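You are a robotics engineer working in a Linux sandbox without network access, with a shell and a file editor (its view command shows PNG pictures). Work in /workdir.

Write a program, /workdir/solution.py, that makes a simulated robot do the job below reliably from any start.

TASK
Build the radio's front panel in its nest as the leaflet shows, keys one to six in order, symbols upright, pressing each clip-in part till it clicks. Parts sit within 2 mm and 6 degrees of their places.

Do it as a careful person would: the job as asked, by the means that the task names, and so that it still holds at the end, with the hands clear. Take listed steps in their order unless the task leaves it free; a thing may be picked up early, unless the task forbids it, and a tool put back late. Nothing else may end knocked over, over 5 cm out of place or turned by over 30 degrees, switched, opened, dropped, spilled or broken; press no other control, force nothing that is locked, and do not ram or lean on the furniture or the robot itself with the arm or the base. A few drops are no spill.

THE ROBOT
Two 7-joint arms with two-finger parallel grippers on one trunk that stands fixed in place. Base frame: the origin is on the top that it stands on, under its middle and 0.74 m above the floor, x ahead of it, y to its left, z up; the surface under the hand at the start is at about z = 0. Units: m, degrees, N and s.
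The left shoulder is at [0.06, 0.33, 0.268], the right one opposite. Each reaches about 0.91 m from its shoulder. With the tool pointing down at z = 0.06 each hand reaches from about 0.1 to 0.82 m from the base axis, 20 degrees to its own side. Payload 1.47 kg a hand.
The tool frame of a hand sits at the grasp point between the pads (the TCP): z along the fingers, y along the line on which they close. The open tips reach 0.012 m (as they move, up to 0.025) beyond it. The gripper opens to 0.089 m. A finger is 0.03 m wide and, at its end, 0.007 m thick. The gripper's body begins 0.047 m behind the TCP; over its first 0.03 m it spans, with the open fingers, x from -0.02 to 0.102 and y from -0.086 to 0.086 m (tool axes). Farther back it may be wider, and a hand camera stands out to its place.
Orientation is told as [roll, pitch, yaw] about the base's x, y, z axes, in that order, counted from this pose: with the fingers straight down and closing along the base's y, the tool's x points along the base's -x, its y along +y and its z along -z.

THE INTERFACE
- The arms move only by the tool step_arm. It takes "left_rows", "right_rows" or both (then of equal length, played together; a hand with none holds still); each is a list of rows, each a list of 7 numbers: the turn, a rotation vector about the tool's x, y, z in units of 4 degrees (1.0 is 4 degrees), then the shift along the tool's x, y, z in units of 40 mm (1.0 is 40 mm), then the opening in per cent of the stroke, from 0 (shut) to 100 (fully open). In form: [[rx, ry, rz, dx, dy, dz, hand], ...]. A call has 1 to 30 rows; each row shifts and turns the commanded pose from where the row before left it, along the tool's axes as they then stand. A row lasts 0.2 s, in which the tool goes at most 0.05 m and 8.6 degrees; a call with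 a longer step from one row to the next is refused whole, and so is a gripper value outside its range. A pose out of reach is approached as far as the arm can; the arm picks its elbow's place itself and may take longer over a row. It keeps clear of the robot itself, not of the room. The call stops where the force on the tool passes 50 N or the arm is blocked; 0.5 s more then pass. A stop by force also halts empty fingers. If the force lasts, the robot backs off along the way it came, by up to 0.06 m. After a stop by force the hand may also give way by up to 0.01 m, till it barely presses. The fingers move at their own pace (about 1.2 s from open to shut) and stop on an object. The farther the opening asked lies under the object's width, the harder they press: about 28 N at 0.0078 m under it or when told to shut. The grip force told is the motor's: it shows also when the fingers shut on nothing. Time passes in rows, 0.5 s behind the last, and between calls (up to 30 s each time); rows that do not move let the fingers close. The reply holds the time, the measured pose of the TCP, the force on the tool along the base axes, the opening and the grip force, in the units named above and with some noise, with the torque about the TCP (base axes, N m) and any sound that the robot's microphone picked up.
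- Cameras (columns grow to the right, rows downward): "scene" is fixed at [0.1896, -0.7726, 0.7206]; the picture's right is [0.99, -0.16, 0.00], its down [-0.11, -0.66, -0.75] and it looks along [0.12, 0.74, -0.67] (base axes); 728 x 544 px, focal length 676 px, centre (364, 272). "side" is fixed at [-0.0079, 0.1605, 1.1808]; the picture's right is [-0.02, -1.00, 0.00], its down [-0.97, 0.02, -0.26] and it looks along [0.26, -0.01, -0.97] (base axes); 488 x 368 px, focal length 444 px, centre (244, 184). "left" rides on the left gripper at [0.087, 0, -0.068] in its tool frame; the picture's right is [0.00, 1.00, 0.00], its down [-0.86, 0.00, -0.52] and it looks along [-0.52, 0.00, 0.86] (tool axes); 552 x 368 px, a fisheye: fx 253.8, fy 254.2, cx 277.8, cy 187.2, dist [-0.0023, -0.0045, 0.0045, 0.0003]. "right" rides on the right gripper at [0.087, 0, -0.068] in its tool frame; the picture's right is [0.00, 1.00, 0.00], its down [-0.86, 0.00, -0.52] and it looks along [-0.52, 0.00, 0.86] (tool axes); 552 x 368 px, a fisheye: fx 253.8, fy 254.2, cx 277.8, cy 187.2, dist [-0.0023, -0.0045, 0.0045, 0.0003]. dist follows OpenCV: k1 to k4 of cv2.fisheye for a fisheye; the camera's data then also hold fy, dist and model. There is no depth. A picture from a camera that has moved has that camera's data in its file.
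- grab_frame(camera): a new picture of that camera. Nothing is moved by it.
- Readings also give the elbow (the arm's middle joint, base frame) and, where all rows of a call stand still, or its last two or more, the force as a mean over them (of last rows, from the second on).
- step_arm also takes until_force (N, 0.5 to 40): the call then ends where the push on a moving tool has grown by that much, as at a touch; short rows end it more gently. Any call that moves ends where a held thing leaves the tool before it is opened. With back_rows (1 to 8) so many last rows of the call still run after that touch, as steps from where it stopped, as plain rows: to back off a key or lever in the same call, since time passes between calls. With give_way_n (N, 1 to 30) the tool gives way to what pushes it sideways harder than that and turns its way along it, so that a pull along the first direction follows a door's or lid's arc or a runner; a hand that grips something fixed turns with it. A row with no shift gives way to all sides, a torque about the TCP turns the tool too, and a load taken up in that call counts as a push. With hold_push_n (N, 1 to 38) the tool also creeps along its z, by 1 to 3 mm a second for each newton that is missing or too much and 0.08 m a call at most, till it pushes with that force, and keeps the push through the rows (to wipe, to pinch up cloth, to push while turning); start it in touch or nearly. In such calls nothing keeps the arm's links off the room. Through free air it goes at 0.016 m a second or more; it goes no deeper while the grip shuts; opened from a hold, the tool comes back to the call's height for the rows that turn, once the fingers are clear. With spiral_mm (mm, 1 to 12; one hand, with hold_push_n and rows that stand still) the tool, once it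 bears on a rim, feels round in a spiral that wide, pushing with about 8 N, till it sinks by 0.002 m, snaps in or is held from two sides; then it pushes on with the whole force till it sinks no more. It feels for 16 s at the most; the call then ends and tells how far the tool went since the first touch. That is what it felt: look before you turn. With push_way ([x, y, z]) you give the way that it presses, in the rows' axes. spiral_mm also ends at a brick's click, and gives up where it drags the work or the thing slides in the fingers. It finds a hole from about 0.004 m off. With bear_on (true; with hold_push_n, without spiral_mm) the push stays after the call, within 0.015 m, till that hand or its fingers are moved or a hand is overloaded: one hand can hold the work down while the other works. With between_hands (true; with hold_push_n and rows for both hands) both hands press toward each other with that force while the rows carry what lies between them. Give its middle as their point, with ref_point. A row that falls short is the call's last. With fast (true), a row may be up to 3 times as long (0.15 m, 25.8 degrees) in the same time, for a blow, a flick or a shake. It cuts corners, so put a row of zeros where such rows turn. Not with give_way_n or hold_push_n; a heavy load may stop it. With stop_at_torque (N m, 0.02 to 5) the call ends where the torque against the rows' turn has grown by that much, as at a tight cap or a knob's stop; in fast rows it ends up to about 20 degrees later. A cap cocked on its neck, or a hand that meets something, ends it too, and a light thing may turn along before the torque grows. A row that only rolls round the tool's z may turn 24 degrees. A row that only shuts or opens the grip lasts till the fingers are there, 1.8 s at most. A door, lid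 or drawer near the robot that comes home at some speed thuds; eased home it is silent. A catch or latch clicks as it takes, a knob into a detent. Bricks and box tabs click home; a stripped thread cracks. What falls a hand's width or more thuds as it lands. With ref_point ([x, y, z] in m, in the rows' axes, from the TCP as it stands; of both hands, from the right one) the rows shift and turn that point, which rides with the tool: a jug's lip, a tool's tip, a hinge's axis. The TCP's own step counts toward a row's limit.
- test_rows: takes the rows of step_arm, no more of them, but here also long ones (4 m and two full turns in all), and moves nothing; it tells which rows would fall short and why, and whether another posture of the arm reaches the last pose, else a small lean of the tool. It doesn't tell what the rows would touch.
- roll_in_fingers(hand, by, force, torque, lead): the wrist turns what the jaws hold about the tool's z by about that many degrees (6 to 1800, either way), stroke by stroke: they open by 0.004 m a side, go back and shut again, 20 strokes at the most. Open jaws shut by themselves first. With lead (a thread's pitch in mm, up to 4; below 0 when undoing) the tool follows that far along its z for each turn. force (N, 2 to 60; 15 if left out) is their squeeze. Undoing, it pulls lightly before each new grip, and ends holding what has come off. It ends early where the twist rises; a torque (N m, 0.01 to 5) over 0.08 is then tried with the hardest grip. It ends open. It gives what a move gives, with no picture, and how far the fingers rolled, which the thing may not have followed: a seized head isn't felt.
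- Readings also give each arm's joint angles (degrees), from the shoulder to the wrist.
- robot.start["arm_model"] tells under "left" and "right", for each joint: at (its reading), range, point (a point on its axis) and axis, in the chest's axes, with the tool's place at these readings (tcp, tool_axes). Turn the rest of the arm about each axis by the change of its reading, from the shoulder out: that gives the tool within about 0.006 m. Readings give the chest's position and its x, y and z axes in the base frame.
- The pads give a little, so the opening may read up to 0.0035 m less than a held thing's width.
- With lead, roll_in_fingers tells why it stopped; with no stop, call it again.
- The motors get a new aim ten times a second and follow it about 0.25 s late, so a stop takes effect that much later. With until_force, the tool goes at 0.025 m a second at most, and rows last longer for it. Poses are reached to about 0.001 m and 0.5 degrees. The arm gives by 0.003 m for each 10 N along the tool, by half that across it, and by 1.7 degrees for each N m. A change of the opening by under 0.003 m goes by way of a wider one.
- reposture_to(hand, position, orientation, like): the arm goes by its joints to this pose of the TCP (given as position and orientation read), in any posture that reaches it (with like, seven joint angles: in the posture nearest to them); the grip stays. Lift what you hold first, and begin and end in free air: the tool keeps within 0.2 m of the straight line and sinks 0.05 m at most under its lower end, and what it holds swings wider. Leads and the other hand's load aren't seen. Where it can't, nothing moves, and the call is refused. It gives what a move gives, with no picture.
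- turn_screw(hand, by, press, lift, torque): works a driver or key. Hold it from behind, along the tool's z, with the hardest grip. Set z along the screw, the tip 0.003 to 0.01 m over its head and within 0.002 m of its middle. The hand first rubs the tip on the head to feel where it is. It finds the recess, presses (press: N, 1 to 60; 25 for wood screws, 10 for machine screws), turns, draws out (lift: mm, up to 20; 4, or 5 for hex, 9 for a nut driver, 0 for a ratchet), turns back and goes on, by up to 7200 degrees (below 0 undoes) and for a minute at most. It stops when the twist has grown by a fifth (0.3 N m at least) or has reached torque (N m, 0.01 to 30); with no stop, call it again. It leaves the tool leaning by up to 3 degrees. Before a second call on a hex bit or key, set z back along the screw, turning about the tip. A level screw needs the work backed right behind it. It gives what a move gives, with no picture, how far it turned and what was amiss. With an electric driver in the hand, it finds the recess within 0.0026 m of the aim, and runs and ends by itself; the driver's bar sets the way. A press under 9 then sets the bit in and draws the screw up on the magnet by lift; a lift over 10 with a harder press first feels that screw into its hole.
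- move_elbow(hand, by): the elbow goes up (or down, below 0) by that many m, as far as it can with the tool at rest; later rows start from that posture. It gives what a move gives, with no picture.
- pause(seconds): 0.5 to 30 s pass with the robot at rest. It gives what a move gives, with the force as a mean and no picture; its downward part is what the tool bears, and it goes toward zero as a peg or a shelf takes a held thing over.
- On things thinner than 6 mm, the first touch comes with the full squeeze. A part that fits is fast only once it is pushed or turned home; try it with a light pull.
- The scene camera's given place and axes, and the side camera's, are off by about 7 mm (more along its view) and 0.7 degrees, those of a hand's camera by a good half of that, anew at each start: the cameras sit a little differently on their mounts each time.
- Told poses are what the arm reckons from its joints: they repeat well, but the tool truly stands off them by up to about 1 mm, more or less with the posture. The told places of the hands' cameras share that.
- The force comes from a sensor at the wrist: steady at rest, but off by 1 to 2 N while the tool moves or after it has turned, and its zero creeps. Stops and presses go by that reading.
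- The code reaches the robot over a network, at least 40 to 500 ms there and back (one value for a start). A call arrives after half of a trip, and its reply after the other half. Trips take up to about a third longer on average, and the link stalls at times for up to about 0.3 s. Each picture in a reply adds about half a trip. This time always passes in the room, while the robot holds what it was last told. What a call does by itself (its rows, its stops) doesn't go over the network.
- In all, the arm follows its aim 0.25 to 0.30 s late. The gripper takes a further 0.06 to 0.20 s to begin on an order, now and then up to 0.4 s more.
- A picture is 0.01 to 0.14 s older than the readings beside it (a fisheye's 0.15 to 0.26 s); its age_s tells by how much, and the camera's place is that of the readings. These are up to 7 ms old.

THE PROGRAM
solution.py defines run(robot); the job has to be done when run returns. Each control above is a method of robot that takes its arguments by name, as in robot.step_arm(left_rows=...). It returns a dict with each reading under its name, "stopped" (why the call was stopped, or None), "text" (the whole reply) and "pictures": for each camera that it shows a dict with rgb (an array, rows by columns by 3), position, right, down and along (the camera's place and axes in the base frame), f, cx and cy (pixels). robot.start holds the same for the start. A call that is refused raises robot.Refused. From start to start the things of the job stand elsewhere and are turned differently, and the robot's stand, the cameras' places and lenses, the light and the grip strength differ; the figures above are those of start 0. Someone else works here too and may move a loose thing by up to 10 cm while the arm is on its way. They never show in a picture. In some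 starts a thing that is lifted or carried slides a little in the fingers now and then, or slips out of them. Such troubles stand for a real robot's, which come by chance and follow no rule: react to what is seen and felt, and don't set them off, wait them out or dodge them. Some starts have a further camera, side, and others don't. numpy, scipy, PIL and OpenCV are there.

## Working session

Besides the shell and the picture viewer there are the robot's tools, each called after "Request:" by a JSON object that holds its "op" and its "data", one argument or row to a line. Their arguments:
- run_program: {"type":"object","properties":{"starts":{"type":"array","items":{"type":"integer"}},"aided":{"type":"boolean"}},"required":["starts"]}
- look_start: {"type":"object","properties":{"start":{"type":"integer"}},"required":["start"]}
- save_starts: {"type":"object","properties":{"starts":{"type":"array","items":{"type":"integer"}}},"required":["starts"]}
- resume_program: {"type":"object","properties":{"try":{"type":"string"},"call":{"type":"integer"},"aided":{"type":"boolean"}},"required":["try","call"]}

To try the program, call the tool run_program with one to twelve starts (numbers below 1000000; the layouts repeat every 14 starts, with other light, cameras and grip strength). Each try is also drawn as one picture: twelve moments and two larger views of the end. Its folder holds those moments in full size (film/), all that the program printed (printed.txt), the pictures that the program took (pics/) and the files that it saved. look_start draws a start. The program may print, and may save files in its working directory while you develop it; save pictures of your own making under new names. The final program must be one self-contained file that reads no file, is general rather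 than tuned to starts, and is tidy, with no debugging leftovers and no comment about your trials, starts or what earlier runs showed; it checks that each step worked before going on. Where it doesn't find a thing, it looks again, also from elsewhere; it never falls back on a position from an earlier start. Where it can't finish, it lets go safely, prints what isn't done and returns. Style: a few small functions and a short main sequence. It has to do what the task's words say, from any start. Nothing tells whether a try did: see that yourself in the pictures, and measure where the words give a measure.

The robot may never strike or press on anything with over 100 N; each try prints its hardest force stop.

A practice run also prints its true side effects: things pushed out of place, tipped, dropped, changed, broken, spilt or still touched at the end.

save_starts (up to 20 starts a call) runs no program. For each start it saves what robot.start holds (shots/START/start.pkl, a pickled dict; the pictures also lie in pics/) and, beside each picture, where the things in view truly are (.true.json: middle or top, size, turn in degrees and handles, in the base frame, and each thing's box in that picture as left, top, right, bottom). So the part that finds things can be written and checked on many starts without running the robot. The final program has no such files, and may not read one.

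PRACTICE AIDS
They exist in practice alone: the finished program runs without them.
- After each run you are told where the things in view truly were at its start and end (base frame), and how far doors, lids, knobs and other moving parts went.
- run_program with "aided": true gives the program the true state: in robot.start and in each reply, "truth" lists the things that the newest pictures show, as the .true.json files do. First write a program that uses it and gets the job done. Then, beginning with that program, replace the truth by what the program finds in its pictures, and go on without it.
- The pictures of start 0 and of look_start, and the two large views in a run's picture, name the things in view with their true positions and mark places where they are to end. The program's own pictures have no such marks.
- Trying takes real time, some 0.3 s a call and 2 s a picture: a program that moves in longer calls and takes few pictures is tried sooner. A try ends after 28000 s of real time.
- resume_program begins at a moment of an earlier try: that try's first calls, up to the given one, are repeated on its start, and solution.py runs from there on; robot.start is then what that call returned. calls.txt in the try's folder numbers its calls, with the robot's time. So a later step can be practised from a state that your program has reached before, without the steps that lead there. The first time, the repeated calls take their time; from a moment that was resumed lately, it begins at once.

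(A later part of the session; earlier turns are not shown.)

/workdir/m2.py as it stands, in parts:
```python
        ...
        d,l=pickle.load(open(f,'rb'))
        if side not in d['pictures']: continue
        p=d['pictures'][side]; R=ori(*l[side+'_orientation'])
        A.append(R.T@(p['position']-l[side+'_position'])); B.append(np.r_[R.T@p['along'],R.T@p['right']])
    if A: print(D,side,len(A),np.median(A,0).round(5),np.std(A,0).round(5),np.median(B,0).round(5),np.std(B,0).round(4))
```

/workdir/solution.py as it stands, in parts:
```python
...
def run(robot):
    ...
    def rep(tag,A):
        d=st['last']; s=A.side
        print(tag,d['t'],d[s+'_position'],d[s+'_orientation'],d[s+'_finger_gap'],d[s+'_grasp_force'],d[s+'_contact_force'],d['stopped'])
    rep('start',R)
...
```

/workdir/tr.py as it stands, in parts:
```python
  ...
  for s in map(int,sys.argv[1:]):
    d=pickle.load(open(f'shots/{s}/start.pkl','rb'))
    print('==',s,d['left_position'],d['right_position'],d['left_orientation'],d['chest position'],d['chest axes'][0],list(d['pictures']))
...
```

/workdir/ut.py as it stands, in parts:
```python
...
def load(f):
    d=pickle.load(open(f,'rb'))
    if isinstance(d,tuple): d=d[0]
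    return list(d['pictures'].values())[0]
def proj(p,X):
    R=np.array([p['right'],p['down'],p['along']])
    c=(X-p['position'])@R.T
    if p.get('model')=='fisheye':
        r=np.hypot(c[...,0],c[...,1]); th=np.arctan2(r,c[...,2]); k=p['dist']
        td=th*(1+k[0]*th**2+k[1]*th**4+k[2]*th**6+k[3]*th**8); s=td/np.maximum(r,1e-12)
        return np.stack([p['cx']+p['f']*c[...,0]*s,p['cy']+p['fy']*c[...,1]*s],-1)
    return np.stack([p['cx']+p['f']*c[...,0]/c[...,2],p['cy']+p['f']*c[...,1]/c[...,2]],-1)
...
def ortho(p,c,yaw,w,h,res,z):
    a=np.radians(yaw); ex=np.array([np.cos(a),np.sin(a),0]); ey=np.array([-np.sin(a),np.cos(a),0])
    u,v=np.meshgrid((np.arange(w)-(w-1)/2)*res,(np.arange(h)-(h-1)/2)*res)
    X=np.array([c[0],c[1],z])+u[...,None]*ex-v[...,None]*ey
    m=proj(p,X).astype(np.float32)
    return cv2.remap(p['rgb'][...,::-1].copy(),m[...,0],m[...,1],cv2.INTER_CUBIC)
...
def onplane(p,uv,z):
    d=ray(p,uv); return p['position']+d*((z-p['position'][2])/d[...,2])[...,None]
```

View /workdir/v/a.png

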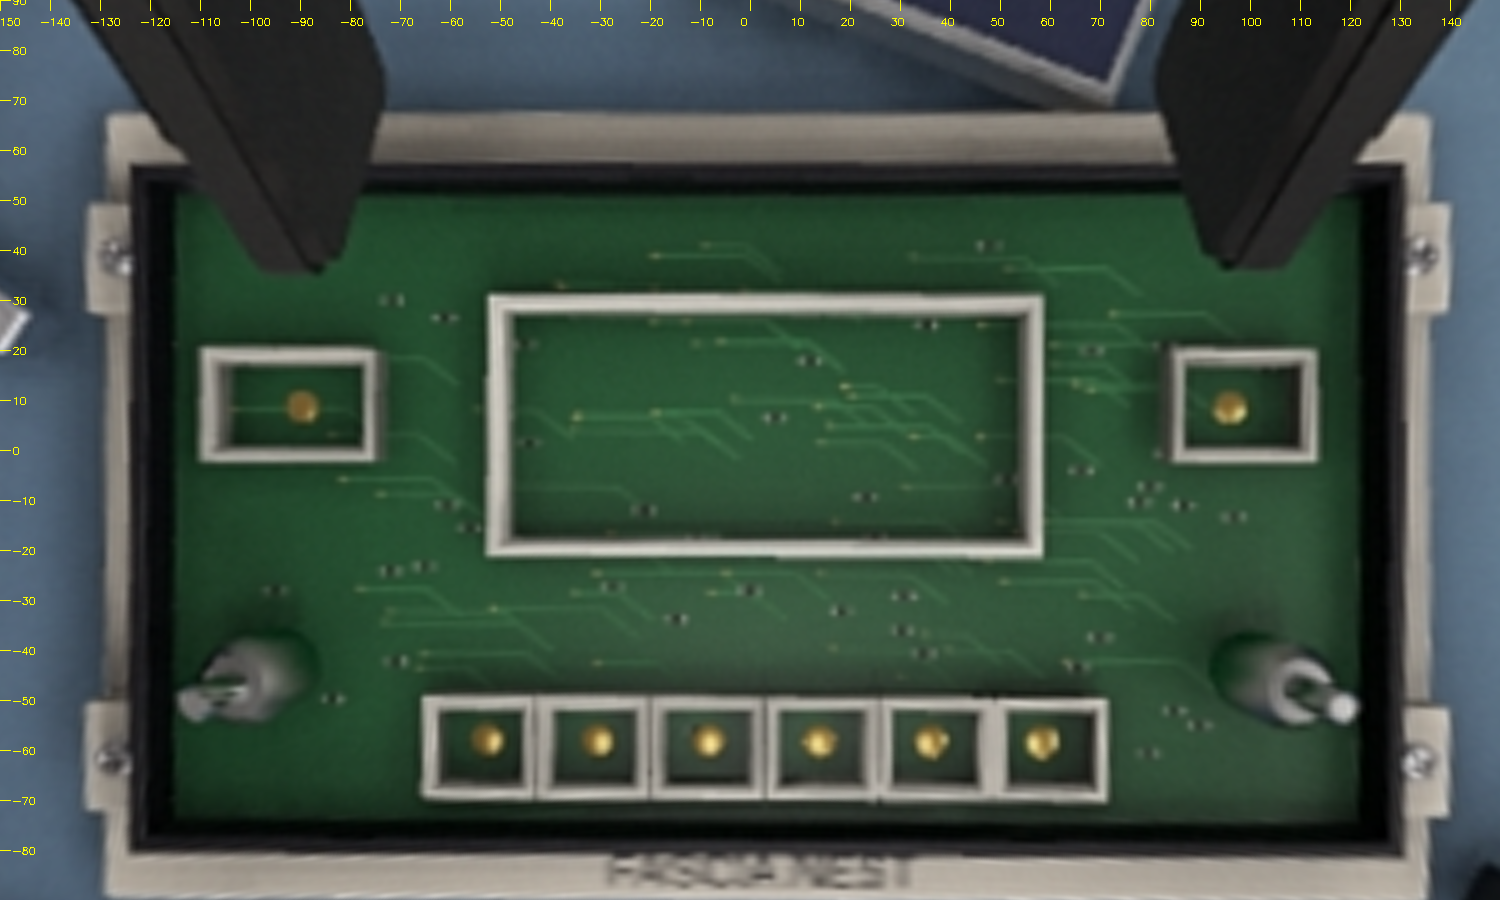

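```bash
cd /workdir; cat > vis.py <<'E'
import numpy as np, cv2, pickle
from scipy.spatial.transform import Rotation as Rot
MM=1e-3
inv=np.linalg.inv
def pose(x=0.,y=0.,z=0.,yaw=0.):
    T=np.eye(4); a=np.radians(yaw); T[:2,:2]=[[np.cos(a),-np.sin(a)],[np.sin(a),np.cos(a)]]; T[:3,3]=x,y,z; return T
def twist(v):
    T=np.eye(4); T[:3,:3]=cv2.Rodrigues(np.array(v[3:6],float))[0]; T[:3,3]=v[:3]; return T
def apply(T,p): return p@T[:3,:3].T+T[:3,3]
def rect(w,h,x=0,y=0): return np.array([[-w,-h],[w,-h],[w,h],[-w,h]])/2+[x,y]
def disc(d,x=0,y=0):
    a=np.arange(32)*np.pi/16; return np.c_[np.cos(a),np.sin(a)]*d/2*1.003+[x,y]
class Prism:
    def __init__(s,outline,z0,z1,top,side=None,holes=(),n=None):
        s.loops=[np.asarray(l)*MM for l in (outline,*holes)]; s.z=np.array([z0,z1])*MM
        s.top=np.array(top,float); s.side=np.array(top if side is None else side,float)
    def edges(s,counts=None):
        P=[];D=[];C=[];k=0
        for l in s.loops:
            for a,b in zip(l,np.roll(l,-1,0)):
                segs=[(np.r_[a,s.z[1]],np.r_[b,s.z[1]])]
                if np.ptp(s.z)>0.3*MM: segs+=[(np.r_[a,s.z[0]],np.r_[b,s.z[0]]),(np.r_[a,s.z[0]],np.r_[a,s.z[1]])]
                for p,q in segs:
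                    L=np.linalg.norm(q-p); n=counts[k] if counts else int(np.ceil(L/(1.5*MM))); k+=1; C.append(n)
                    P.append(p+(q-p)*((np.arange(n)+.5)/n)[:,None]); D.append(np.tile((q-p)/L,(n,1)))
        return np.vstack(P),np.vstack(D),C
    def cast(s,o,d):
        def span(l):
            e=np.roll(l,-1,0)-l; n=np.c_[e[:,1],-e[:,0]]
            den=d[:,:2]@n.T+1e-15; t=np.sum(n*(l-o[:2]),1)/den
            return np.where(den<0,t,-9).max(1),np.where(den>0,t,9).min(1)
        tz=np.sort((s.z-o[2])/(d[:,2:]+1e-15),1)
        a,b=span(s.loops[0]); t=np.maximum(a,tz[:,0]); end=np.minimum(b,tz[:,1])
        for l in s.loops[1:]:
            a,b=span(l); t=np.where((a<t)&(t<b),b,t)
        return np.where((t<end)&(t>0),t,np.inf),t==tz[:,0]
NAN=(np.nan,)*3
TABLE=(85,120,155)
def trace(scene,o,d):
    depth=np.full(len(d),np.inf); col=np.tile(np.array(TABLE,float),(len(d),1))
    for prisms,T in scene:
        Ti=inv(T); oo=apply(Ti,o); dd=d@Ti[:3,:3].T
        for p in prisms:
            t,top=p.cast(oo,dd); m=t<depth; depth[m]=t[m]; col[m]=np.where(top[m,None],p.top,p.side)
    return depth,col
NOM=np.eye(4); NOM[:3,:3]=np.array([[0,1,0],[-0.8557,0,-0.5175],[-0.5175,0,0.8557]]).T; NOM[:3,3]=[0.0865,0,-0.068]
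def tip(gap): return np.interp(gap,[0.02,0.0359,0.0489,0.0667,0.0888],[0.025,0.0242,0.0229,0.0192,0.0121])
def fingers(gap,m=1.5):
    g=gap/2/MM; t=tip(gap)/MM
    return [Prism(rect(w+2*m,th+2*m,0,s*(g+th/2)),z0+t,z1+t+m,NAN) for s in(-1,1) for w,th,z0,z1 in((30,7,-45,0),(32,13,-45,-13),(36,90,-100,-35))]
class View:
    def __init__(s,p,gap=0.0888,mount=None):
        s.p=p; s.rgb=p['rgb'].astype(np.float32); s.gap=gap
        s.told=np.eye(4); u,_,vt=np.linalg.svd(np.array([p['right'],p['down'],p['along']]).T); s.told[:3,:3]=u@vt; s.told[:3,3]=p['position']
        s.T=s.told if mount is None else s.told@mount
        s.f=np.array([p['f'],p.get('fy',p['f'])]); s.c=np.array([p['cx'],p['cy']]); s.k=np.array(p['dist'])
        s.hand=[(fingers(gap),s.told@inv(NOM))]
    def lens(s,c):
        r=np.hypot(c[...,0],c[...,1])+1e-12; th=np.arctan2(r,c[...,2]); k=s.k; q=th*th
        return s.c+s.f*c[...,:2]*(th*(1+q*(k[0]+q*(k[1]+q*(k[2]+q*k[3]))))/r)[...,None]
    def project(s,X): return s.lens(apply(inv(s.T),X))
    def rays(s,uv):
        x=(uv-s.c)/s.f; td=np.linalg.norm(x,axis=-1,keepdims=True)+1e-12; th=td; k=s.k
        for _ in range(4): q=th*th; th=td/(1+q*(k[0]+q*(k[1]+q*(k[2]+q*k[3]))))
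        return np.concatenate([x/td*np.sin(th),np.cos(th)],-1)@s.T[:3,:3].T
    def inside(s,uv):
        h,w=s.rgb.shape[:2]
        return (uv[...,0]>4)&(uv[...,0]<w-5)&(uv[...,1]>4)&(uv[...,1]<h-5)&(np.linalg.norm(uv-s.c,axis=-1)<0.48*w)
    def sample(s,uv):
        uv=uv.astype(np.float32); return cv2.remap(s.rgb,uv[...,0],uv[...,1],cv2.INTER_CUBIC)
def visible(v,scene,X,Dn):
    uv=v.project(X); t=v.project(X+1e-5*Dn)-uv; t/=np.linalg.norm(t,axis=1,keepdims=True)+1e-12; n=np.c_[-t[:,1],t[:,0]]
    idx=np.flatnonzero(v.inside(uv)); uv,n=uv[idx],n[idx]
    off=np.array([-1.5,-0.03,0.03,1.5])
    d,c=trace(scene+v.hand,v.T[:3,3],v.rays(uv[:,None]+off[:,None]*n[:,None]).reshape(-1,2) if 0 else v.rays((uv[:,None]+off[:,None]*n[:,None]).reshape(-1,2)))
    d=d.reshape(-1,4); c=c.reshape(-1,4,3); con=c[:,2]-c[:,1]
    dist=np.linalg.norm(X[idx]-v.T[:3,3],axis=1)
    ok=(np.linalg.norm(con,axis=1)>25)&(d[:,1:3].min(1)>dist-0.5*MM)&(abs(c[:,0]-c[:,1]).sum(1)+abs(c[:,3]-c[:,2]).sum(1)<1)
    return idx[ok],uv[ok],n[ok],con[ok]/np.linalg.norm(con[ok],axis=1,keepdims=True)
def search(v,uv,n,con,reach):
    s=np.arange(-reach-0.5,reach+0.51,0.25)
    if not len(uv): return uv,np.zeros(0)
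    prof=np.einsum('nsc,nc->ns',v.sample(uv[:,None]+s[:,None]*n[:,None]),con)
    g=prof[:,4:]-prof[:,:-4]; s=s[2:-2]
    i=np.argmax(g,1); ok=(i>0)&(i<len(s)-1); i=np.clip(i,1,len(s)-2); r=np.arange(len(i))
    a,b,c=g[r,i-1],g[r,i],g[r,i+1]
    off=s[i]+0.125*np.clip((a-c)/(a-2*b+c-1e-9),-1,1)
    return uv+off[:,None]*n,np.where(ok,b,0)
def loadv(f,**k):
    d=pickle.load(open(f,'rb'))
    if isinstance(d,tuple):
        side=list(d[0]['pictures'])[0]; k.setdefault('gap',d[1][side+'_finger_gap']); d=d[0]
    return View(list(d['pictures'].values())[0],**k)
def bundle(views,model,par,sig,reaches=(6,4,3,2,2,1.5),extra=None,verbose=True,draw=None):
    """model(par)->(prisms,T); par has m0..m5 (mount, mm/deg), per view v{i}_k, lens f,cx,cy,k, bias"""
    par=dict(par); names=[k for k in sig]; 
    for k in names: par.setdefault(k,0.)
    p0=dict(par); U=np.r_[[MM]*3,[np.pi/180]*3]
    def setup(par):
        for i,v in enumerate(views):
            g=getattr(v,'g','')
            v.T=v.told@twist(U*[par.get(f'{g}m{k}',0) for k in range(6)])@twist(U*[par.get(f'v{i}_{k}',0) for k in range(6)])
            v.f=np.array([v.p['f'],v.p['fy']])+par.get(g+'f',0)+[0,par.get(g+'fy',0)]; v.c=np.array([v.p['cx']+par.get(g+'cx',0),v.p['cy']+par.get(g+'cy',0)]); v.k=np.array(v.p['dist'])+[par.get(g+'k',0),0,0,0]
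    for reach in reaches:
        setup(par); prisms,T=model(par); E=[p.edges() for p in prisms]; counts=[e[2] for e in E]
        X=apply(T,np.vstack([e[0] for e in E])); Dn=np.vstack([e[1] for e in E])@T[:3,:3].T
        obs=[]
        for v in views:
            idx,uv,n,con=visible(v,[(prisms,T)]+(extra or []),X,Dn); q,g=search(v,uv,n,con,reach); m=g>4
            obs.append((idx[m],q[m],n[m],np.minimum(g[m]/20,1),np.sign(con[m].sum(1))))
        X0=X
        def res(par,same=False):
            setup(par)
            if same: X=X0
            else:
                prisms,T=model(par); X=apply(T,np.vstack([p.edges(c)[0] for p,c in zip(prisms,counts)]))
            return np.concatenate([np.sum((v.project(X[i])-q)*n,1)-sg*par.get(getattr(v,'g','')+'bias',0) for v,(i,q,n,w,sg) in zip(views,obs)])
        W=np.concatenate([o[3] for o in obs]); r=res(par)
        J=np.array([(res({**par,k:par[k]+sig[k]*1e-3},k[0]=='v' and '_' in k)-r)/1e-3 for k in names]).T
        cur=np.array([(par[k]-p0[k])/sig[k] for k in names]); dx=np.zeros(len(names))
        for it in range(8):
            e=r+J@dx; w=W/(1+(e/(reach/4))**2)**(1 if it<2 else 2)/0.5**2
            H=J.T@(J*w[:,None])+np.eye(len(names)); dx=-np.linalg.solve(H,J.T@(w*r)+cur)
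        for k,d in zip(names,dx): par[k]+=d*sig[k]
        e=r+J@dx
        if verbose: print(reach,len(r),'med|e|',np.median(abs(e)).round(3))
    setup(par); sd=dict(zip(names,np.sqrt(np.diag(inv(H)))*[sig[k] for k in names]))
    if verbose: print({k:(round(float(par[k]),2)) for k in names if not(k[0]=='v' and '_' in k)})
    return par,sd
def overlay(v,scene,which=None,z=3,crop=True,gamma=0.7):
    im=cv2.resize((255*(np.clip(v.rgb,0,255)/255)**gamma).astype(np.uint8)[...,::-1],None,fx=z,fy=z,interpolation=cv2.INTER_CUBIC); A=[]
    for prisms,T in which or scene:
        E=[p.edges() for p in prisms]; X=apply(T,np.vstack([e[0] for e in E])); Dn=np.vstack([e[1] for e in E])@T[:3,:3].T
        idx,uv,n,con=visible(v,scene,X,Dn); q=np.round((uv+.5)*z-.5).astype(int); im[q[:,1],q[:,0]]=(0,0,255); A.append(q)
    A=np.vstack(A)
    if crop and len(A): a=np.maximum(A.min(0)-25,0); b=A.max(0)+25; im=im[a[1]:b[1],a[0]:b[0]]
    return im[::-1,::-1].copy()
def sheet(ims,width=1700):
    rows=[[]]
    for i in ims:
        if rows[-1] and sum(j.shape[1] for j in rows[-1])+i.shape[1]>width: rows.append([])
        rows[-1].append(i)
    W=max(sum(j.shape[1] for j in r) for r in rows); out=[]
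    for r in rows:
        h=max(j.shape[0] for j in r); a=np.hstack([np.pad(j,((0,h-j.shape[0]),(0,0),(0,0))) for j in r]); out.append(np.pad(a,((0,0),(0,W-a.shape[1]),(0,0))))
    return np.vstack(out)
E
cat > m3.py <<'E'
from vis import *
D='runs/005_start14/'
V=[loadv(D+f'nest{j}.pkl') for j in range(14)]+[loadv(D+f'bezel{j}.pkl') for j in range(2)]
GREEN=(35,85,45);WHITE=(175,172,165);BLACK=(25,25,28);BEIGE=(150,143,130)
def nest(p):
    g=lambda k:p[k]
    zb=g('zb')
    def frame(w,h,x,y,z,t): return Prism(rect(w+2*t,h+2*t,x,y),zb,z,WHITE,(120,118,112),holes=[rect(w,h,x,y)])
    P=[Prism(rect(g('bw'),g('bh')),0,g('bz'),BEIGE,NAN),Prism(rect(g('hw')-1,g('hh')-1),zb-1,zb,GREEN),
       Prism(rect(g('hw'),g('hh')),g('bz'),g('hz'),BLACK,holes=[rect(g('iw'),g('ih'))]),
       frame(g('dw'),g('dh'),0,g('dy'),g('dz'),g('dt')),frame(g('pw'),g('ph'),g('px'),g('py'),g('pz'),g('kt')),frame(g('ew'),g('ph'),g('ex'),g('ey'),g('pz'),g('kt')),
       Prism(rect(5*g('kp')+g('kw')+2*g('kt'),g('kh')+2*g('kt'),g('kx'),g('ky')),zb,g('kz'),WHITE,(120,118,112),holes=[rect(g('kw'),g('kh'),g('kx')+(i-2.5)*g('kp'),g('ky')) for i in range(6)])]
    P+=[Prism(rect(16,26,sx*129,sy*50),0,26,NAN) for sx in(-1,1) for sy in(-1,1)]+[Prism(rect(16,16,sx*96,-32),0,55,NAN) for sx in(-1,1)]
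    return P,pose(p['x']*MM,p['y']*MM,p['z']*MM,p['yaw'])@twist([0,0,0,np.radians(p['rx']),np.radians(p['ry']),0])
par=dict(x=284,y=167,z=0,yaw=-90,rx=0,ry=0,zb=14,bw=276,bh=164,bz=10,hw=243,hh=132,iw=237,ih=126,hz=26,dw=102,dh=46,dy=16,dz=24,dt=2,pw=30,ph=18,px=-93,py=20,pz=22,kt=2,ew=24,ex=93,ey=20,kp=22,kw=18,kh=16,kx=0,ky=-47,kz=22)
if __name__=='__main__':
    sig=dict(x=10,y=10,z=5,yaw=2,m0=4,m1=4,m2=4,m3=.5,m4=.5,m5=.5)
    par,_=bundle(V,nest,par,sig,(10,8,6,4))
    sig.update({k:2 for k in par if k not in sig}); sig['z']=0.01; sig['rx']=sig['ry']=0.01
    for k in ('zb','bz','hz','dz','pz','kz'): par[k]+=par['z']
    par['z']=0
    par,_=bundle(V,nest,par,sig,(4,3,2,2))
    sig.update({f'v{i}_{k}':0.3 if k<3 else 0.08 for i in range(len(V)) for k in range(6)}); sig.update(f=2,fy=1,cx=2,cy=2,k=0.01,bias=0.3)
    par,sd=bundle(V,nest,par,sig,(2,1.5,1.5))
    print(np.array([[par[f'v{i}_{k}'] for k in range(6)] for i in range(len(V))]).round(2))
    print({k:round(float(v),2) for k,v in sd.items() if '_' not in k})
    pickle.dump(par,open('nestpar.pkl','wb'))
    cv2.imwrite('v/a.png',sheet([overlay(V[i],[nest(par)]) for i in (6,10)]))
E
time python3 m3.py
```

```text
10 32120 med|e| 0.648
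8 32217 med|e| 0.638
6 31885 med|e| 0.617
4 31286 med|e| 0.588
{'x': 286.56, 'y': 169.66, 'z': 4.35, 'yaw': -90.09, 'm0': 0.67, 'm1': 1.37, 'm2': 1.05, 'm3': -0.45, 'm4': 0.52, 'm5': -0.02}
4 31356 med|e| 0.309
3 29196 med|e| 0.261
2 29245 med|e| 0.241
2 29377 med|e| 0.242
{'x': 286.51, 'y': 169.76, 'z': -0.0, 'yaw': -90.08, 'm0': 0.95, 'm1': 1.66, 'm2': 2.92, 'm3': -0.33, 'm4': 0.47, 'm5': -0.04, 'rx': 0.01, 'ry': 0.01, 'zb': 20.83, 'bw': 275.18, 'bh': 164.05, 'bz': 11.44, 'hw': 243.24, 'hh': 132.02, 'iw': 235.77, 'ih': 125.47, 'hz': 28.61, 'dw': 100.6, 'dh': 44.48, 'dy': 15.93, 'dz': 27.88, 'dt': 2.83, 'pw': 28.5, 'ph': 16.67, 'px': -92.13, 'py': 19.89, 'pz': 26.5, 'kt': 2.66, 'ew': 22.74, 'ex': 92.15, 'ey': 19.85, 'kp': 22.03, 'kw': 16.76, 'kh': 14.64, 'kx': 0.11, 'ky': -46.19, 'kz': 25.95}
2 29374 med|e| 0.19
1.5 28512 med|e| 0.179
1.5 28580 med|e| 0.179
{'x': 286.65, 'y': 169.79, 'z': -0.0, 'yaw': -90.06, 'm0': 1.07, 'm1': 2.05, 'm2': 3.44, 'm3': -0.24, 'm4': 0.32, 'm5': -0.07, 'rx': 0.01, 'ry': 0.01, 'zb': 20.64, 'bw': 274.51, 'bh': 163.54, 'bz': 11.33, 'hw': 243.07, 'hh': 132.05, 'iw': 234.65, 'ih': 124.99, 'hz': 28.75, 'dw': 100.83, 'dh': 44.74, 'dy': 15.94, 'dz': 27.88, 'dt': 2.49, 'pw': 28.77, 'ph': 16.88, 'px': -91.97, 'py': 19.89, 'pz': 26.54, 'kt': 2.35, 'ew': 22.84, 'ex': 91.98, 'ey': 19.96, 'kp': 21.99, 'kw': 17.09, 'kh': 14.89, 'kx': 0.11, 'ky': -46.09, 'kz': 26.0, 'f': -0.37, 'fy': -0.1, 'cx': -0.6, 'cy': 0.0, 'k': 0.0, 'bias': 0.21}
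[[-0.09 -0.04 -0.13  0.05  0.01  0.02]
 [ 0.14  0.09 -0.16 -0.05 -0.03  0.03]
 [ 0.04 -0.09  0.13 -0.03 -0.01  0.06]
 [ 0.    0.15  0.02 -0.03 -0.03 -0.07]
 [-0.1  -0.04 -0.21  0.06  0.01  0.02]
 [ 0.04  0.13 -0.24 -0.02 -0.05 -0.04]
 [ 0.26 -0.31  0.29  0.02 -0.03 -0.01]
 [-0.11  0.08  0.2  -0.01 -0.04  0.03]
 [-0.08 -0.1   0.09 -0.03  0.05 -0.02]
 [-0.09 -0.24  0.3  -0.05  0.03  0.03]
 [-0.06  0.14  0.03  0.02 -0.01 -0.03]
 [ 0.15  0.13  0.19  0.04 -0.04 -0.06]
 [ 0.03 -0.01  0.06  0.07  0.04 -0.03]
 [-0.03  0.16 -0.31  0.03  0.03  0.03]
 [ 0.05 -0.08 -0.36 -0.04  0.04  0.03]
 [-0.16  0.02  0.09 -0.03 -0.    0.01]]
{'x': 0.14, 'y': 0.14, 'z': 0.01, 'yaw': 0.06, 'm0': 0.15, 'm1': 0.17, 'm2': 0.42, 'm3': 0.05, 'm4': 0.05, 'm5': 0.06, 'rx': 0.01, 'ry': 0.01, 'zb': 0.37, 'bw': 0.35, 'bh': 0.21, 'bz': 0.37, 'hw': 0.3, 'hh': 0.16, 'iw': 0.3, 'ih': 0.16, 'hz': 0.37, 'dw': 0.13, 'dh': 0.07, 'dy': 0.03, 'dz': 0.37, 'dt': 0.03, 'pw': 0.06, 'ph': 0.05, 'px': 0.12, 'py': 0.03, 'pz': 0.37, 'kt': 0.03, 'ew': 0.07, 'ex': 0.12, 'ey': 0.04, 'kp': 0.03, 'kw': 0.04, 'kh': 0.04, 'kx': 0.02, 'ky': 0.06, 'kz': 0.37, 'f': 0.26, 'fy': 0.04, 'cx': 0.18, 'cy': 0.19, 'k': 0.0, 'bias': 0.02}
real	0m47.081s
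user	0m48.357s
sys	0m0.599s
```

View /workdir/v/a.png

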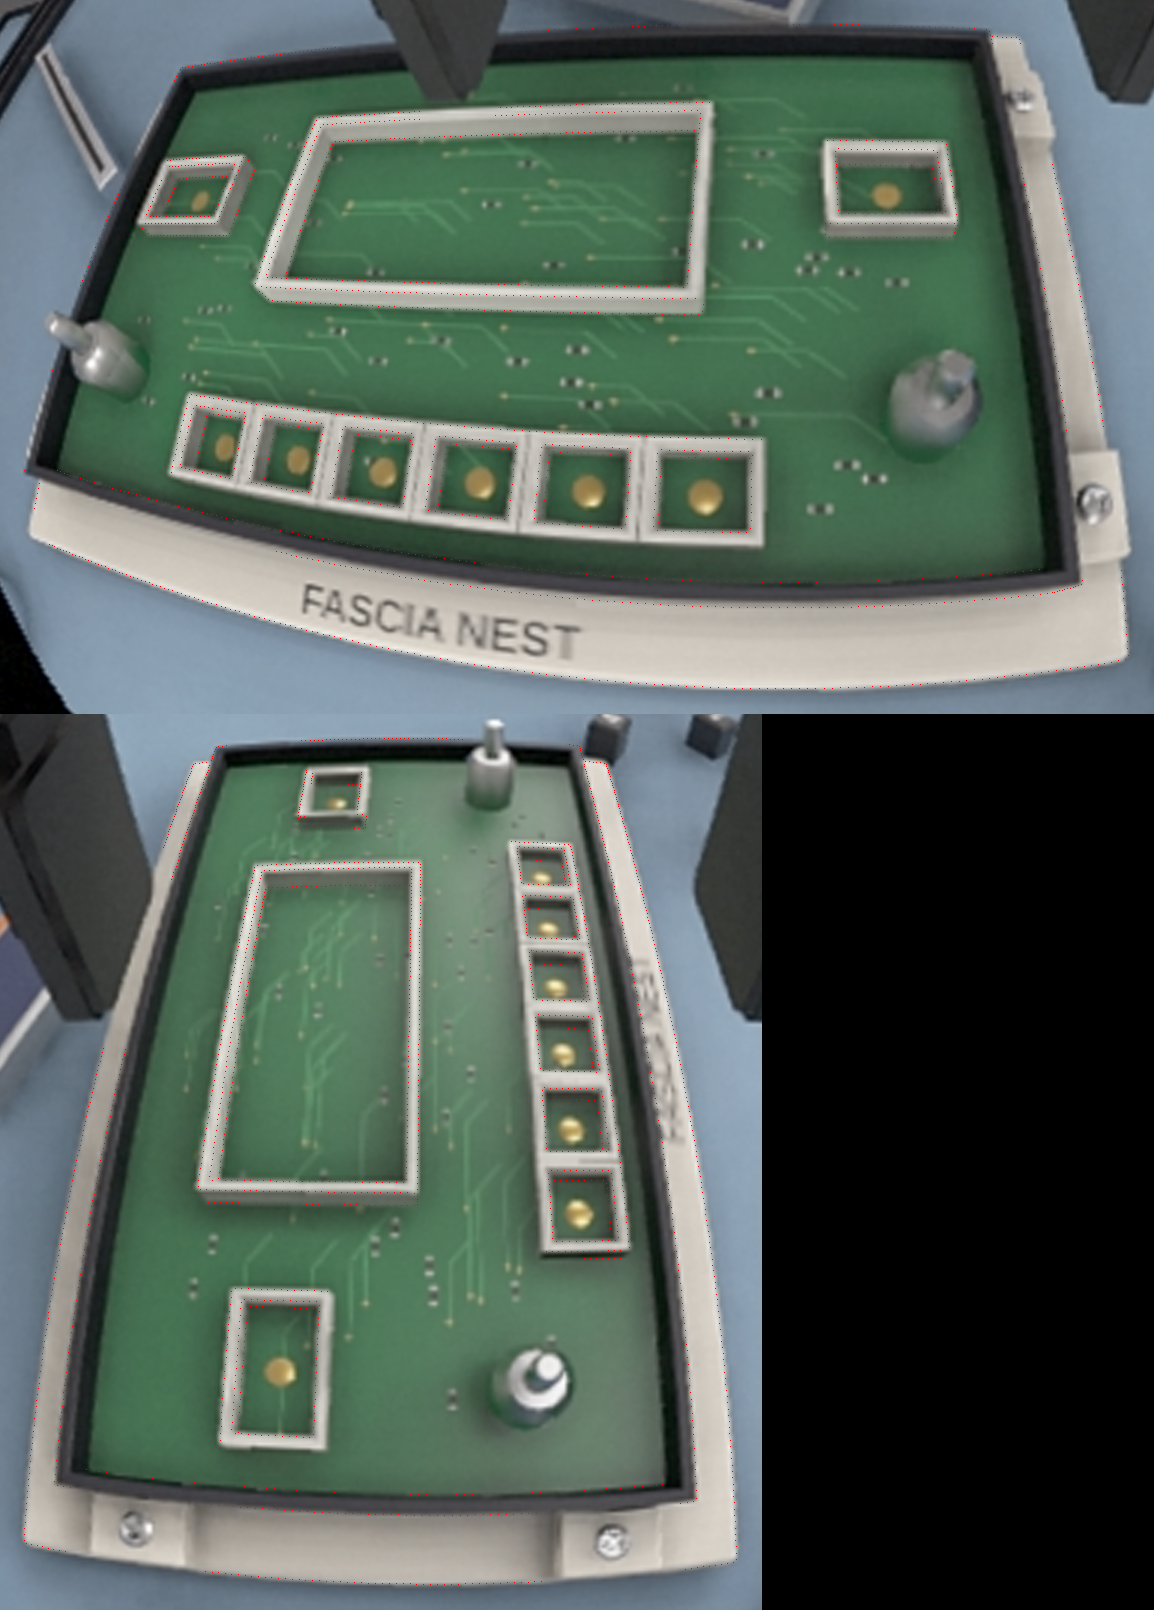

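```bash
cd /workdir; cat > m4.py <<'E'
from m3 import *
np.set_printoptions(suppress=True)
N=pickle.load(open('nestpar.pkl','rb'))
cam={k:v for k,v in N.items() if k in('f','fy','cx','cy','k','bias') or k[0]=='m'}
base=nest(N); base=(base[0][:-2],base[1])
def shafts(p):
    P=[]
    for s in(-1,1):
        P+=[Prism(disc(p['d1'],s*p['sx'],p['sy']),N['zb'],p['z1'],(200,200,200),(90,95,90)),Prism(disc(p['d2'],s*p['sx'],p['sy']),p['z1'],p['z2'],(200,200,200),(90,95,90))]
    return P,base[1]
p,_=bundle(V,shafts,{**{k:v for k,v in N.items() if '_' in k},**cam,**dict(sx=96,sy=-32,d1=14,d2=5,z1=37,z2=49)},dict(sx=2,sy=2,d1=2,d2=2,z1=3,z2=3),(5,4,3,2,2),extra=[base])
ims=[]
for i in (4,6,7,10): 
    s=shafts(p); ims+=[overlay(V[i],[base,s],[(s[0][:2],s[1])],z=5),overlay(V[i],[base,s],[(s[0][2:],s[1])],z=5)]
B=[loadv(D+f'{n}.pkl') for n in('bezel2','bezel3','bezel4','bezel5','trim0','trim1')]
K=(35,33,38)
def bezel(p):
    g=p.get
    return [Prism(rect(g('w'),g('h')),0,g('t'),K,holes=[rect(g('dw'),g('dh'),0,g('dy')),rect(g('kw'),g('kh'),0,g('ky')),rect(g('pw'),g('ph'),-g('px'),g('py')),rect(g('ew'),g('ph'),g('px'),g('py')),disc(g('d'),g('sx'),g('sy')),disc(g('d'),-g('sx'),g('sy'))]),
      Prism(rect(g('rw'),g('rh'),0,g('ry')),g('t'),17,K,(15,15,15)),Prism(rect(g('gw')+4,g('gh')+4,0,g('gy')),g('t'),g('gz'),K,(15,15,15),holes=[rect(g('gw'),g('gh'),0,g('gy'))])],pose(p['x']*MM,p['y']*MM,p['z']*MM,p['yaw'])
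p=dict(x=398,y=531,z=0,yaw=180,w=243,h=132,t=3,dw=98,dh=44,dy=16,kw=128,kh=16,ky=-46,pw=30,ph=18,px=92,py=20,ew=24,d=16,sx=96,sy=-32,rw=76,rh=10,ry=-22,gw=137,gh=11,gy=53,gz=7)
p,_=bundle(B,bezel,{**cam,**p},dict(x=2,y=2,yaw=1),(4,3))
sig={k:2 for k in p if k not in cam}; sig['z']=.3; sig.update({f'v{i}_{k}':0.3 if k<3 else 0.08 for i in range(len(B)) for k in range(6)})
p,_=bundle(B,bezel,p,sig,(4,3,2,2,1.5))
ims+=[overlay(B[i],[bezel(p)],gamma=.5) for i in(1,4)]
cv2.imwrite('v/a.png',sheet(ims))
E
time python3 m4.py
```

```text
5 2502 med|e| 0.508
4 2526 med|e| 0.523
3 2441 med|e| 0.466
2 2328 med|e| 0.4
2 2311 med|e| 0.401
{'sx': 95.97, 'sy': -31.95, 'd1': 11.08, 'd2': 5.61, 'z1': 38.57, 'z2': 50.83}
4 5821 med|e| 1.014
3 5670 med|e| 0.943
{'x': 397.59, 'y': 531.34, 'yaw': 179.48}
4 5829 med|e| 0.137
3 6978 med|e| 0.139
2 7169 med|e| 0.14
2 7171 med|e| 0.141
1.5 7093 med|e| 0.139
{'x': 397.91, 'y': 531.02, 'z': 0.31, 'yaw': 179.59, 'w': 243.91, 'h': 132.45, 't': 5.44, 'dw': 101.73, 'dh': 45.91, 'dy': 16.11, 'kw': 127.87, 'kh': 15.74, 'ky': -46.12, 'pw': 29.7, 'ph': 17.54, 'px': 92.18, 'py': 19.98, 'ew': 23.63, 'd': 16.51, 'sx': 96.28, 'sy': -32.17, 'rw': 80.13, 'rh': 11.32, 'ry': -22.6, 'gw': 136.47, 'gh': 11.52, 'gy': 52.5, 'gz': 12.92}
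real	0m11.924s
user	0m14.599s
sys	0m0.895s
```

View /workdir/v/a.png

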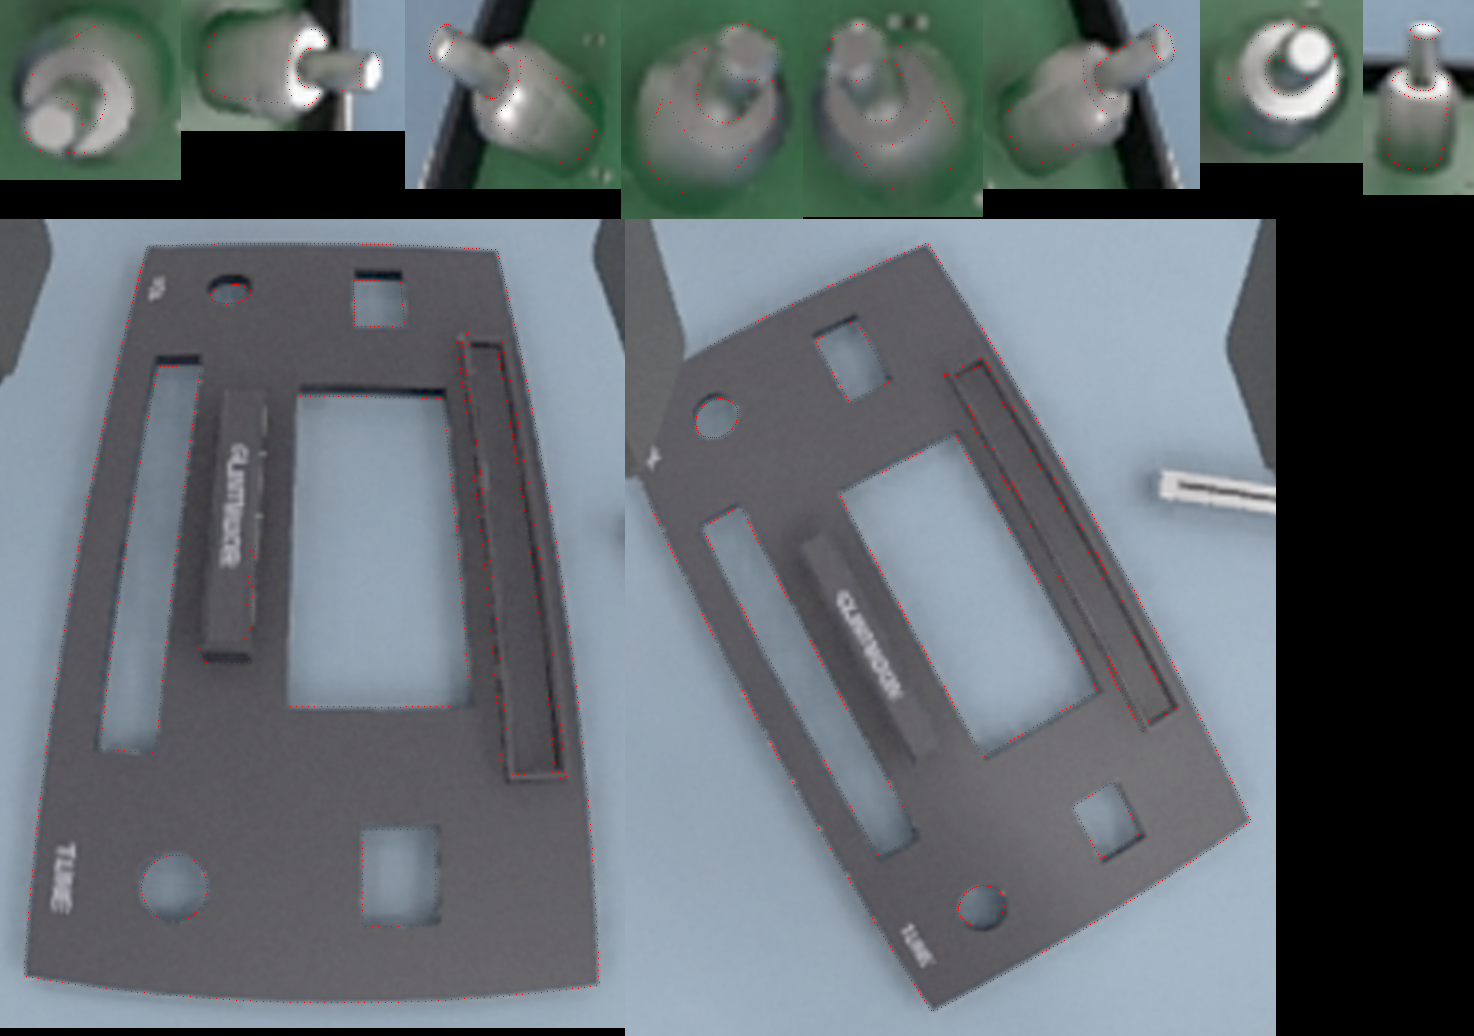

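```bash
cd /workdir; cat > m5.py <<'E'
from ut import *
def cam(s,c): return pickle.load(open(f'shots/{s}/start.pkl','rb'))['pictures'][c]
if __name__=='__main__':
    ims=[]
    for s in (2,4,12,7):
        a=cam(s,'scene')['rgb'][...,::-1].copy()
        for x in range(0,728,50): cv2.line(a,(x,0),(x,544),(0,255,255),1) if 0 else None; cv2.putText(a,str(x),(x-8,12),0,0.35,(0,0,255))
        for y in range(0,544,50): cv2.putText(a,str(y),(2,y+4),0,0.35,(0,0,255))
        for x in range(0,728,50):
            for y in range(0,544,50): cv2.circle(a,(x,y),1,(0,0,255),-1)
        ims.append(a)
    cv2.imwrite('v/a.png',np.vstack([np.hstack(ims[:2]),np.hstack(ims[2:])]))
    for s in range(14):
        for c in('scene','side'):
            p=cam(s,c); r=p['rgb'].astype(float)
            m=((r[...,1]>1.25*r[...,0]+3)&(r[...,1]>1.15*r[...,2]+3)).astype(np.uint8); m=cv2.morphologyEx(m,cv2.MORPH_CLOSE,np.ones((7,7)))
            n,l,st,_=cv2.connectedComponentsWithStats(m); i=1+np.argmax(st[1:,4]); uv=np.argwhere(l==i)[:,::-1]
            (x,y),(w,h),a=cv2.minAreaRect(onplane(p,uv,0.021)[:,:2].astype(np.float32)*1000)
            if w<h: w,h,a=h,w,a+90
            print(s,c,np.round([x,y,w,h,a%180-180]),end=' | ')
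        print()
E
python3 m5.py
```

```text
0 scene [283. 154. 230. 126. -90.] | 0 side [284. 176. 239. 128. -90.] | 
1 scene [ 288. -166.  240.  130.  -45.] | 1 side [ 337. -235.   94.   88.  -49.] | 
2 scene [287. 172. 219. 119. -87.] | 2 side [290. 172. 235. 123. -90.] | 
3 scene [298. 161. 217. 121. -86.] | 3 side [285. 176. 242. 129. -90.] | 
4 scene [270. 186. 231. 128. -89.] | 4 side [286. 160. 239. 128. -90.] | 
5 scene [295. 156. 236. 126. -90.] | 5 side [288. 167. 237. 126. -90.] | 
6 scene [ 297. -178.  239.  129.  -45.] | 6 side [ 312. -180.  172.  129.  -44.] | 
7 scene [302. 174. 238. 126. -91.] | 7 side [287. 158. 239. 125. -91.] | 
8 scene [ 311. -131.  246.  132.  -45.] | 8 side [ 282. -164.  238.  129.  -45.] | 
9 scene [281. 135. 219. 123. -90.] | 9 side [285. 181. 243. 129. -90.] | 
10 scene [305. 178. 239. 127. -90.] | 10 side [302. 169. 240.  94. -88.] | 
11 scene [301. 192. 221.  97. -89.] | 11 side [293. 182. 238. 126. -90.] | 
12 scene [285. 184. 236. 127. -90.] | 12 side [285. 174. 238. 126. -90.] | 
13 scene [ 294. -169.  232.  127.  -45.] | 13 side [ 301. -175.  234.  128.  -46.] | 
```

View /workdir/v/a.png

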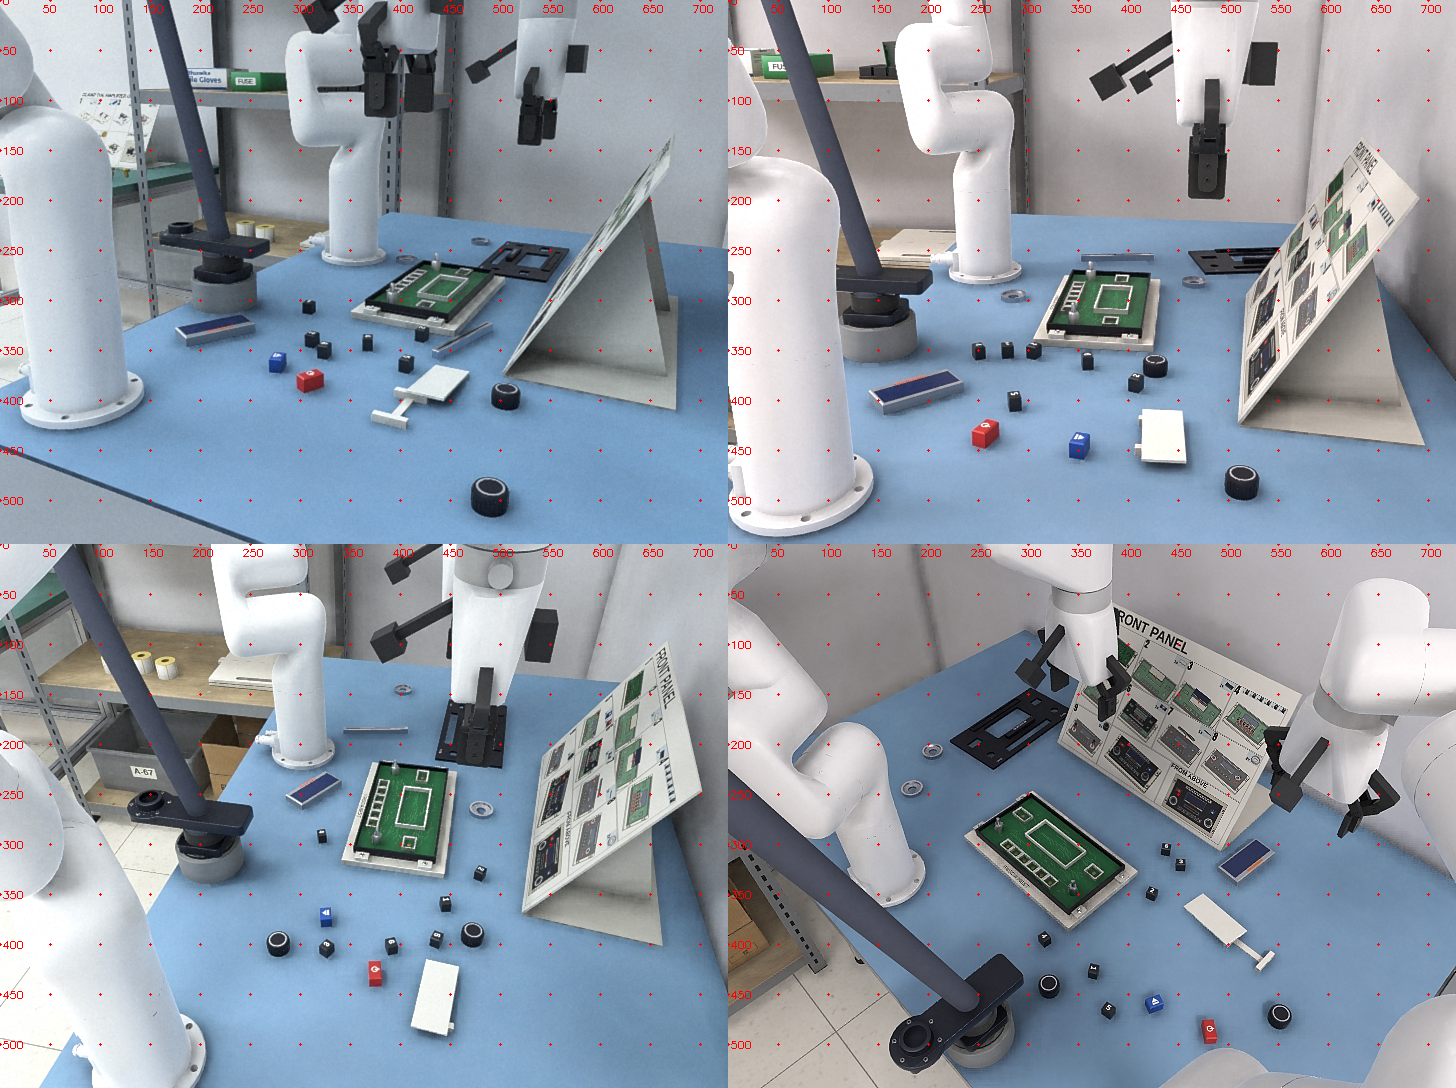

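```bash
cd /workdir; cat > m6.py <<'E'
from m5 import *
def tri(obs):
    A=np.zeros((3,3));b=np.zeros(3)
    for p,uv in obs:
        d=ray(p,uv); d/=np.linalg.norm(d); M=np.eye(3)-np.outer(d,d); A+=M; b+=M@p['position']
    X=np.linalg.solve(A,b); return X.round(3),[np.linalg.norm(proj(p,X)-uv).round(1) for p,uv in obs]
c2,c4,c12,c7=[cam(s,'scene') for s in(2,4,12,7)]
o=lambda a,b,c,d:[(p,np.array(u)-off) for p,u,off in((c2,a,(0,0)),(c4,b,(728,0)),(c12,c,(0,544)),(c7,d,(728,544))) if u]
print('foot right',tri(o((503,374),(1239,422),(523,911),(1226,849))))
print('top right',tri(o((674,170),(1419,197),(703,783),(1301,694))))
print('top left',tri(o((672,135),(1361,141),(668,641),None)))
print('foot left',onplane(c7,(1058-728,744-544),0),onplane(c7,(1226-728,849-544),0))
print('back right',tri(o((676,409),(1424,445),(662,945),None)))
print('pole foot',tri(o((219,236),(868,273),(196,812),(960,997))))
print('bracket front',tri(o((266,244),(930,282),(250,815),(1010,961))))
print('bracket back',tri(o((162,234),None,(128,800),(895,1055))))
print('pole disc',tri(o((224,312),(880,362),(210,882),None)))
for p,uv in((c2,(163,10)),(c4,(785-728,10)),(c12,(85,570-544)),(c7,(740-728,830-544))):
    d=ray(p,uv); print('pole y=0',p['position']-d*p['position'][1]/d[1])
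print('table far',onplane(c4,(1450-728,370),0),onplane(c12,(725,905-544),0),'left',onplane(c4,(1100-728,216),0),onplane(c12,(360,660-544),0),'near',onplane(c12,(255,740-544),0))
# hand geometry from start 4, right hand, plane y
d0=pickle.load(open('shots/4/start.pkl','rb')); tcp=np.array(d0['right_position'])
for n,uv in dict(tip=(1208,199),cam1=(1089,80),cam2=(1105,102),cam3=(1126,88),cam4=(1110,65),stick=(1170,35),box1=(1277,43),box2=(1273,86),bodyl=(1178,115),bodyr=(1234,118),bodyt=(1252,10),bodytl=(1170,10)).items():
    d=ray(c4,(uv[0]-728,uv[1])); X=c4['position']+d*(tcp[1]-(0.05 if n=='tip' else 0.01)-c4['position'][1])/d[1]; print(n,(X-tcp).round(3))
ims=[]
for s,c,n in((0,'side',(286,170,-90)),(5,'side',(288,165,-90)),(12,'side',(285,176,-90)),(9,'side',(285,181,-90)),(1,'scene',(288,-166,-45)),(13,'side',(301,-175,-45)),(6,'side',(297,-178,-45)),(8,'side',(282,-164,-45)),(11,'side',(293,182,-90))):
    a=ortho(cam(s,c),(n[0]/1e3,n[1]/1e3),n[2],560,440,0.0025,0)
    for x in range(0,560,40):
        for y in range(20,440,40): cv2.circle(a,(x,y),1,(0,0,255),-1)
    ims.append(a)
cv2.imwrite('v/a.png',np.vstack([np.hstack(ims[i:i+3]) for i in(0,3,6)]))
E
python3 m6.py
```

```text
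foot right (array([ 0.479, -0.061,  0.012]), [np.float64(17.2), np.float64(42.6), np.float64(26.2), np.float64(22.1)])
top right (array([ 0.634, -0.048,  0.266]), [np.float64(25.8), np.float64(25.0), np.float64(17.1), np.float64(16.9)])
top left (array([0.629, 0.268, 0.276]), [np.float64(26.7), np.float64(17.4), np.float64(27.1)])
foot left [0.52306084 0.38425369 0.        ] [ 0.5370422  -0.04270439  0.        ]
back right (array([ 0.673, -0.034, -0.028]), [np.float64(29.2), np.float64(38.3), np.float64(18.1)])
pole foot (array([-0.008,  0.003,  0.109]), [np.float64(1.3), np.float64(11.3), np.float64(3.8), np.float64(8.3)])
bracket front (array([0.075, 0.006, 0.105]), [np.float64(2.1), np.float64(11.3), np.float64(4.2), np.float64(5.4)])
bracket back (array([-0.109,  0.001,  0.108]), [np.float64(6.4), np.float64(3.3), np.float64(7.2)])
pole disc (array([ 0.004, -0.021, -0.01 ]), [np.float64(5.4), np.float64(8.0), np.float64(3.8)])
pole y=0 [-0.07681622  0.          0.43335506]
pole y=0 [-0.09481445  0.          0.43816361]
pole y=0 [-0.06653147  0.          0.44684934]
pole y=0 [-0.1206469   0.          0.54317304]
table far [0.7374402  0.02974541 0.        ] [0.78032905 0.06887286 0.        ] left [0.19235591 0.79335981 0.        ] [0.08444958 0.7826878  0.        ] near [-0.05299271  0.36466065  0.        ]
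tip [-0.007 -0.05  -0.012]
cam1 [-0.118 -0.01   0.086]
cam2 [-0.103 -0.01   0.066]
cam3 [-0.084 -0.01   0.079]
cam4 [-0.099 -0.01   0.099]
stick [-0.046 -0.01   0.124]
box1 [ 0.047 -0.01   0.118]
box2 [ 0.046 -0.01   0.082]
bodyl [-0.036 -0.01   0.055]
bodyr [ 0.014 -0.01   0.054]
bodyt [ 0.024 -0.01   0.145]
bodytl [-0.046 -0.01   0.145]
```

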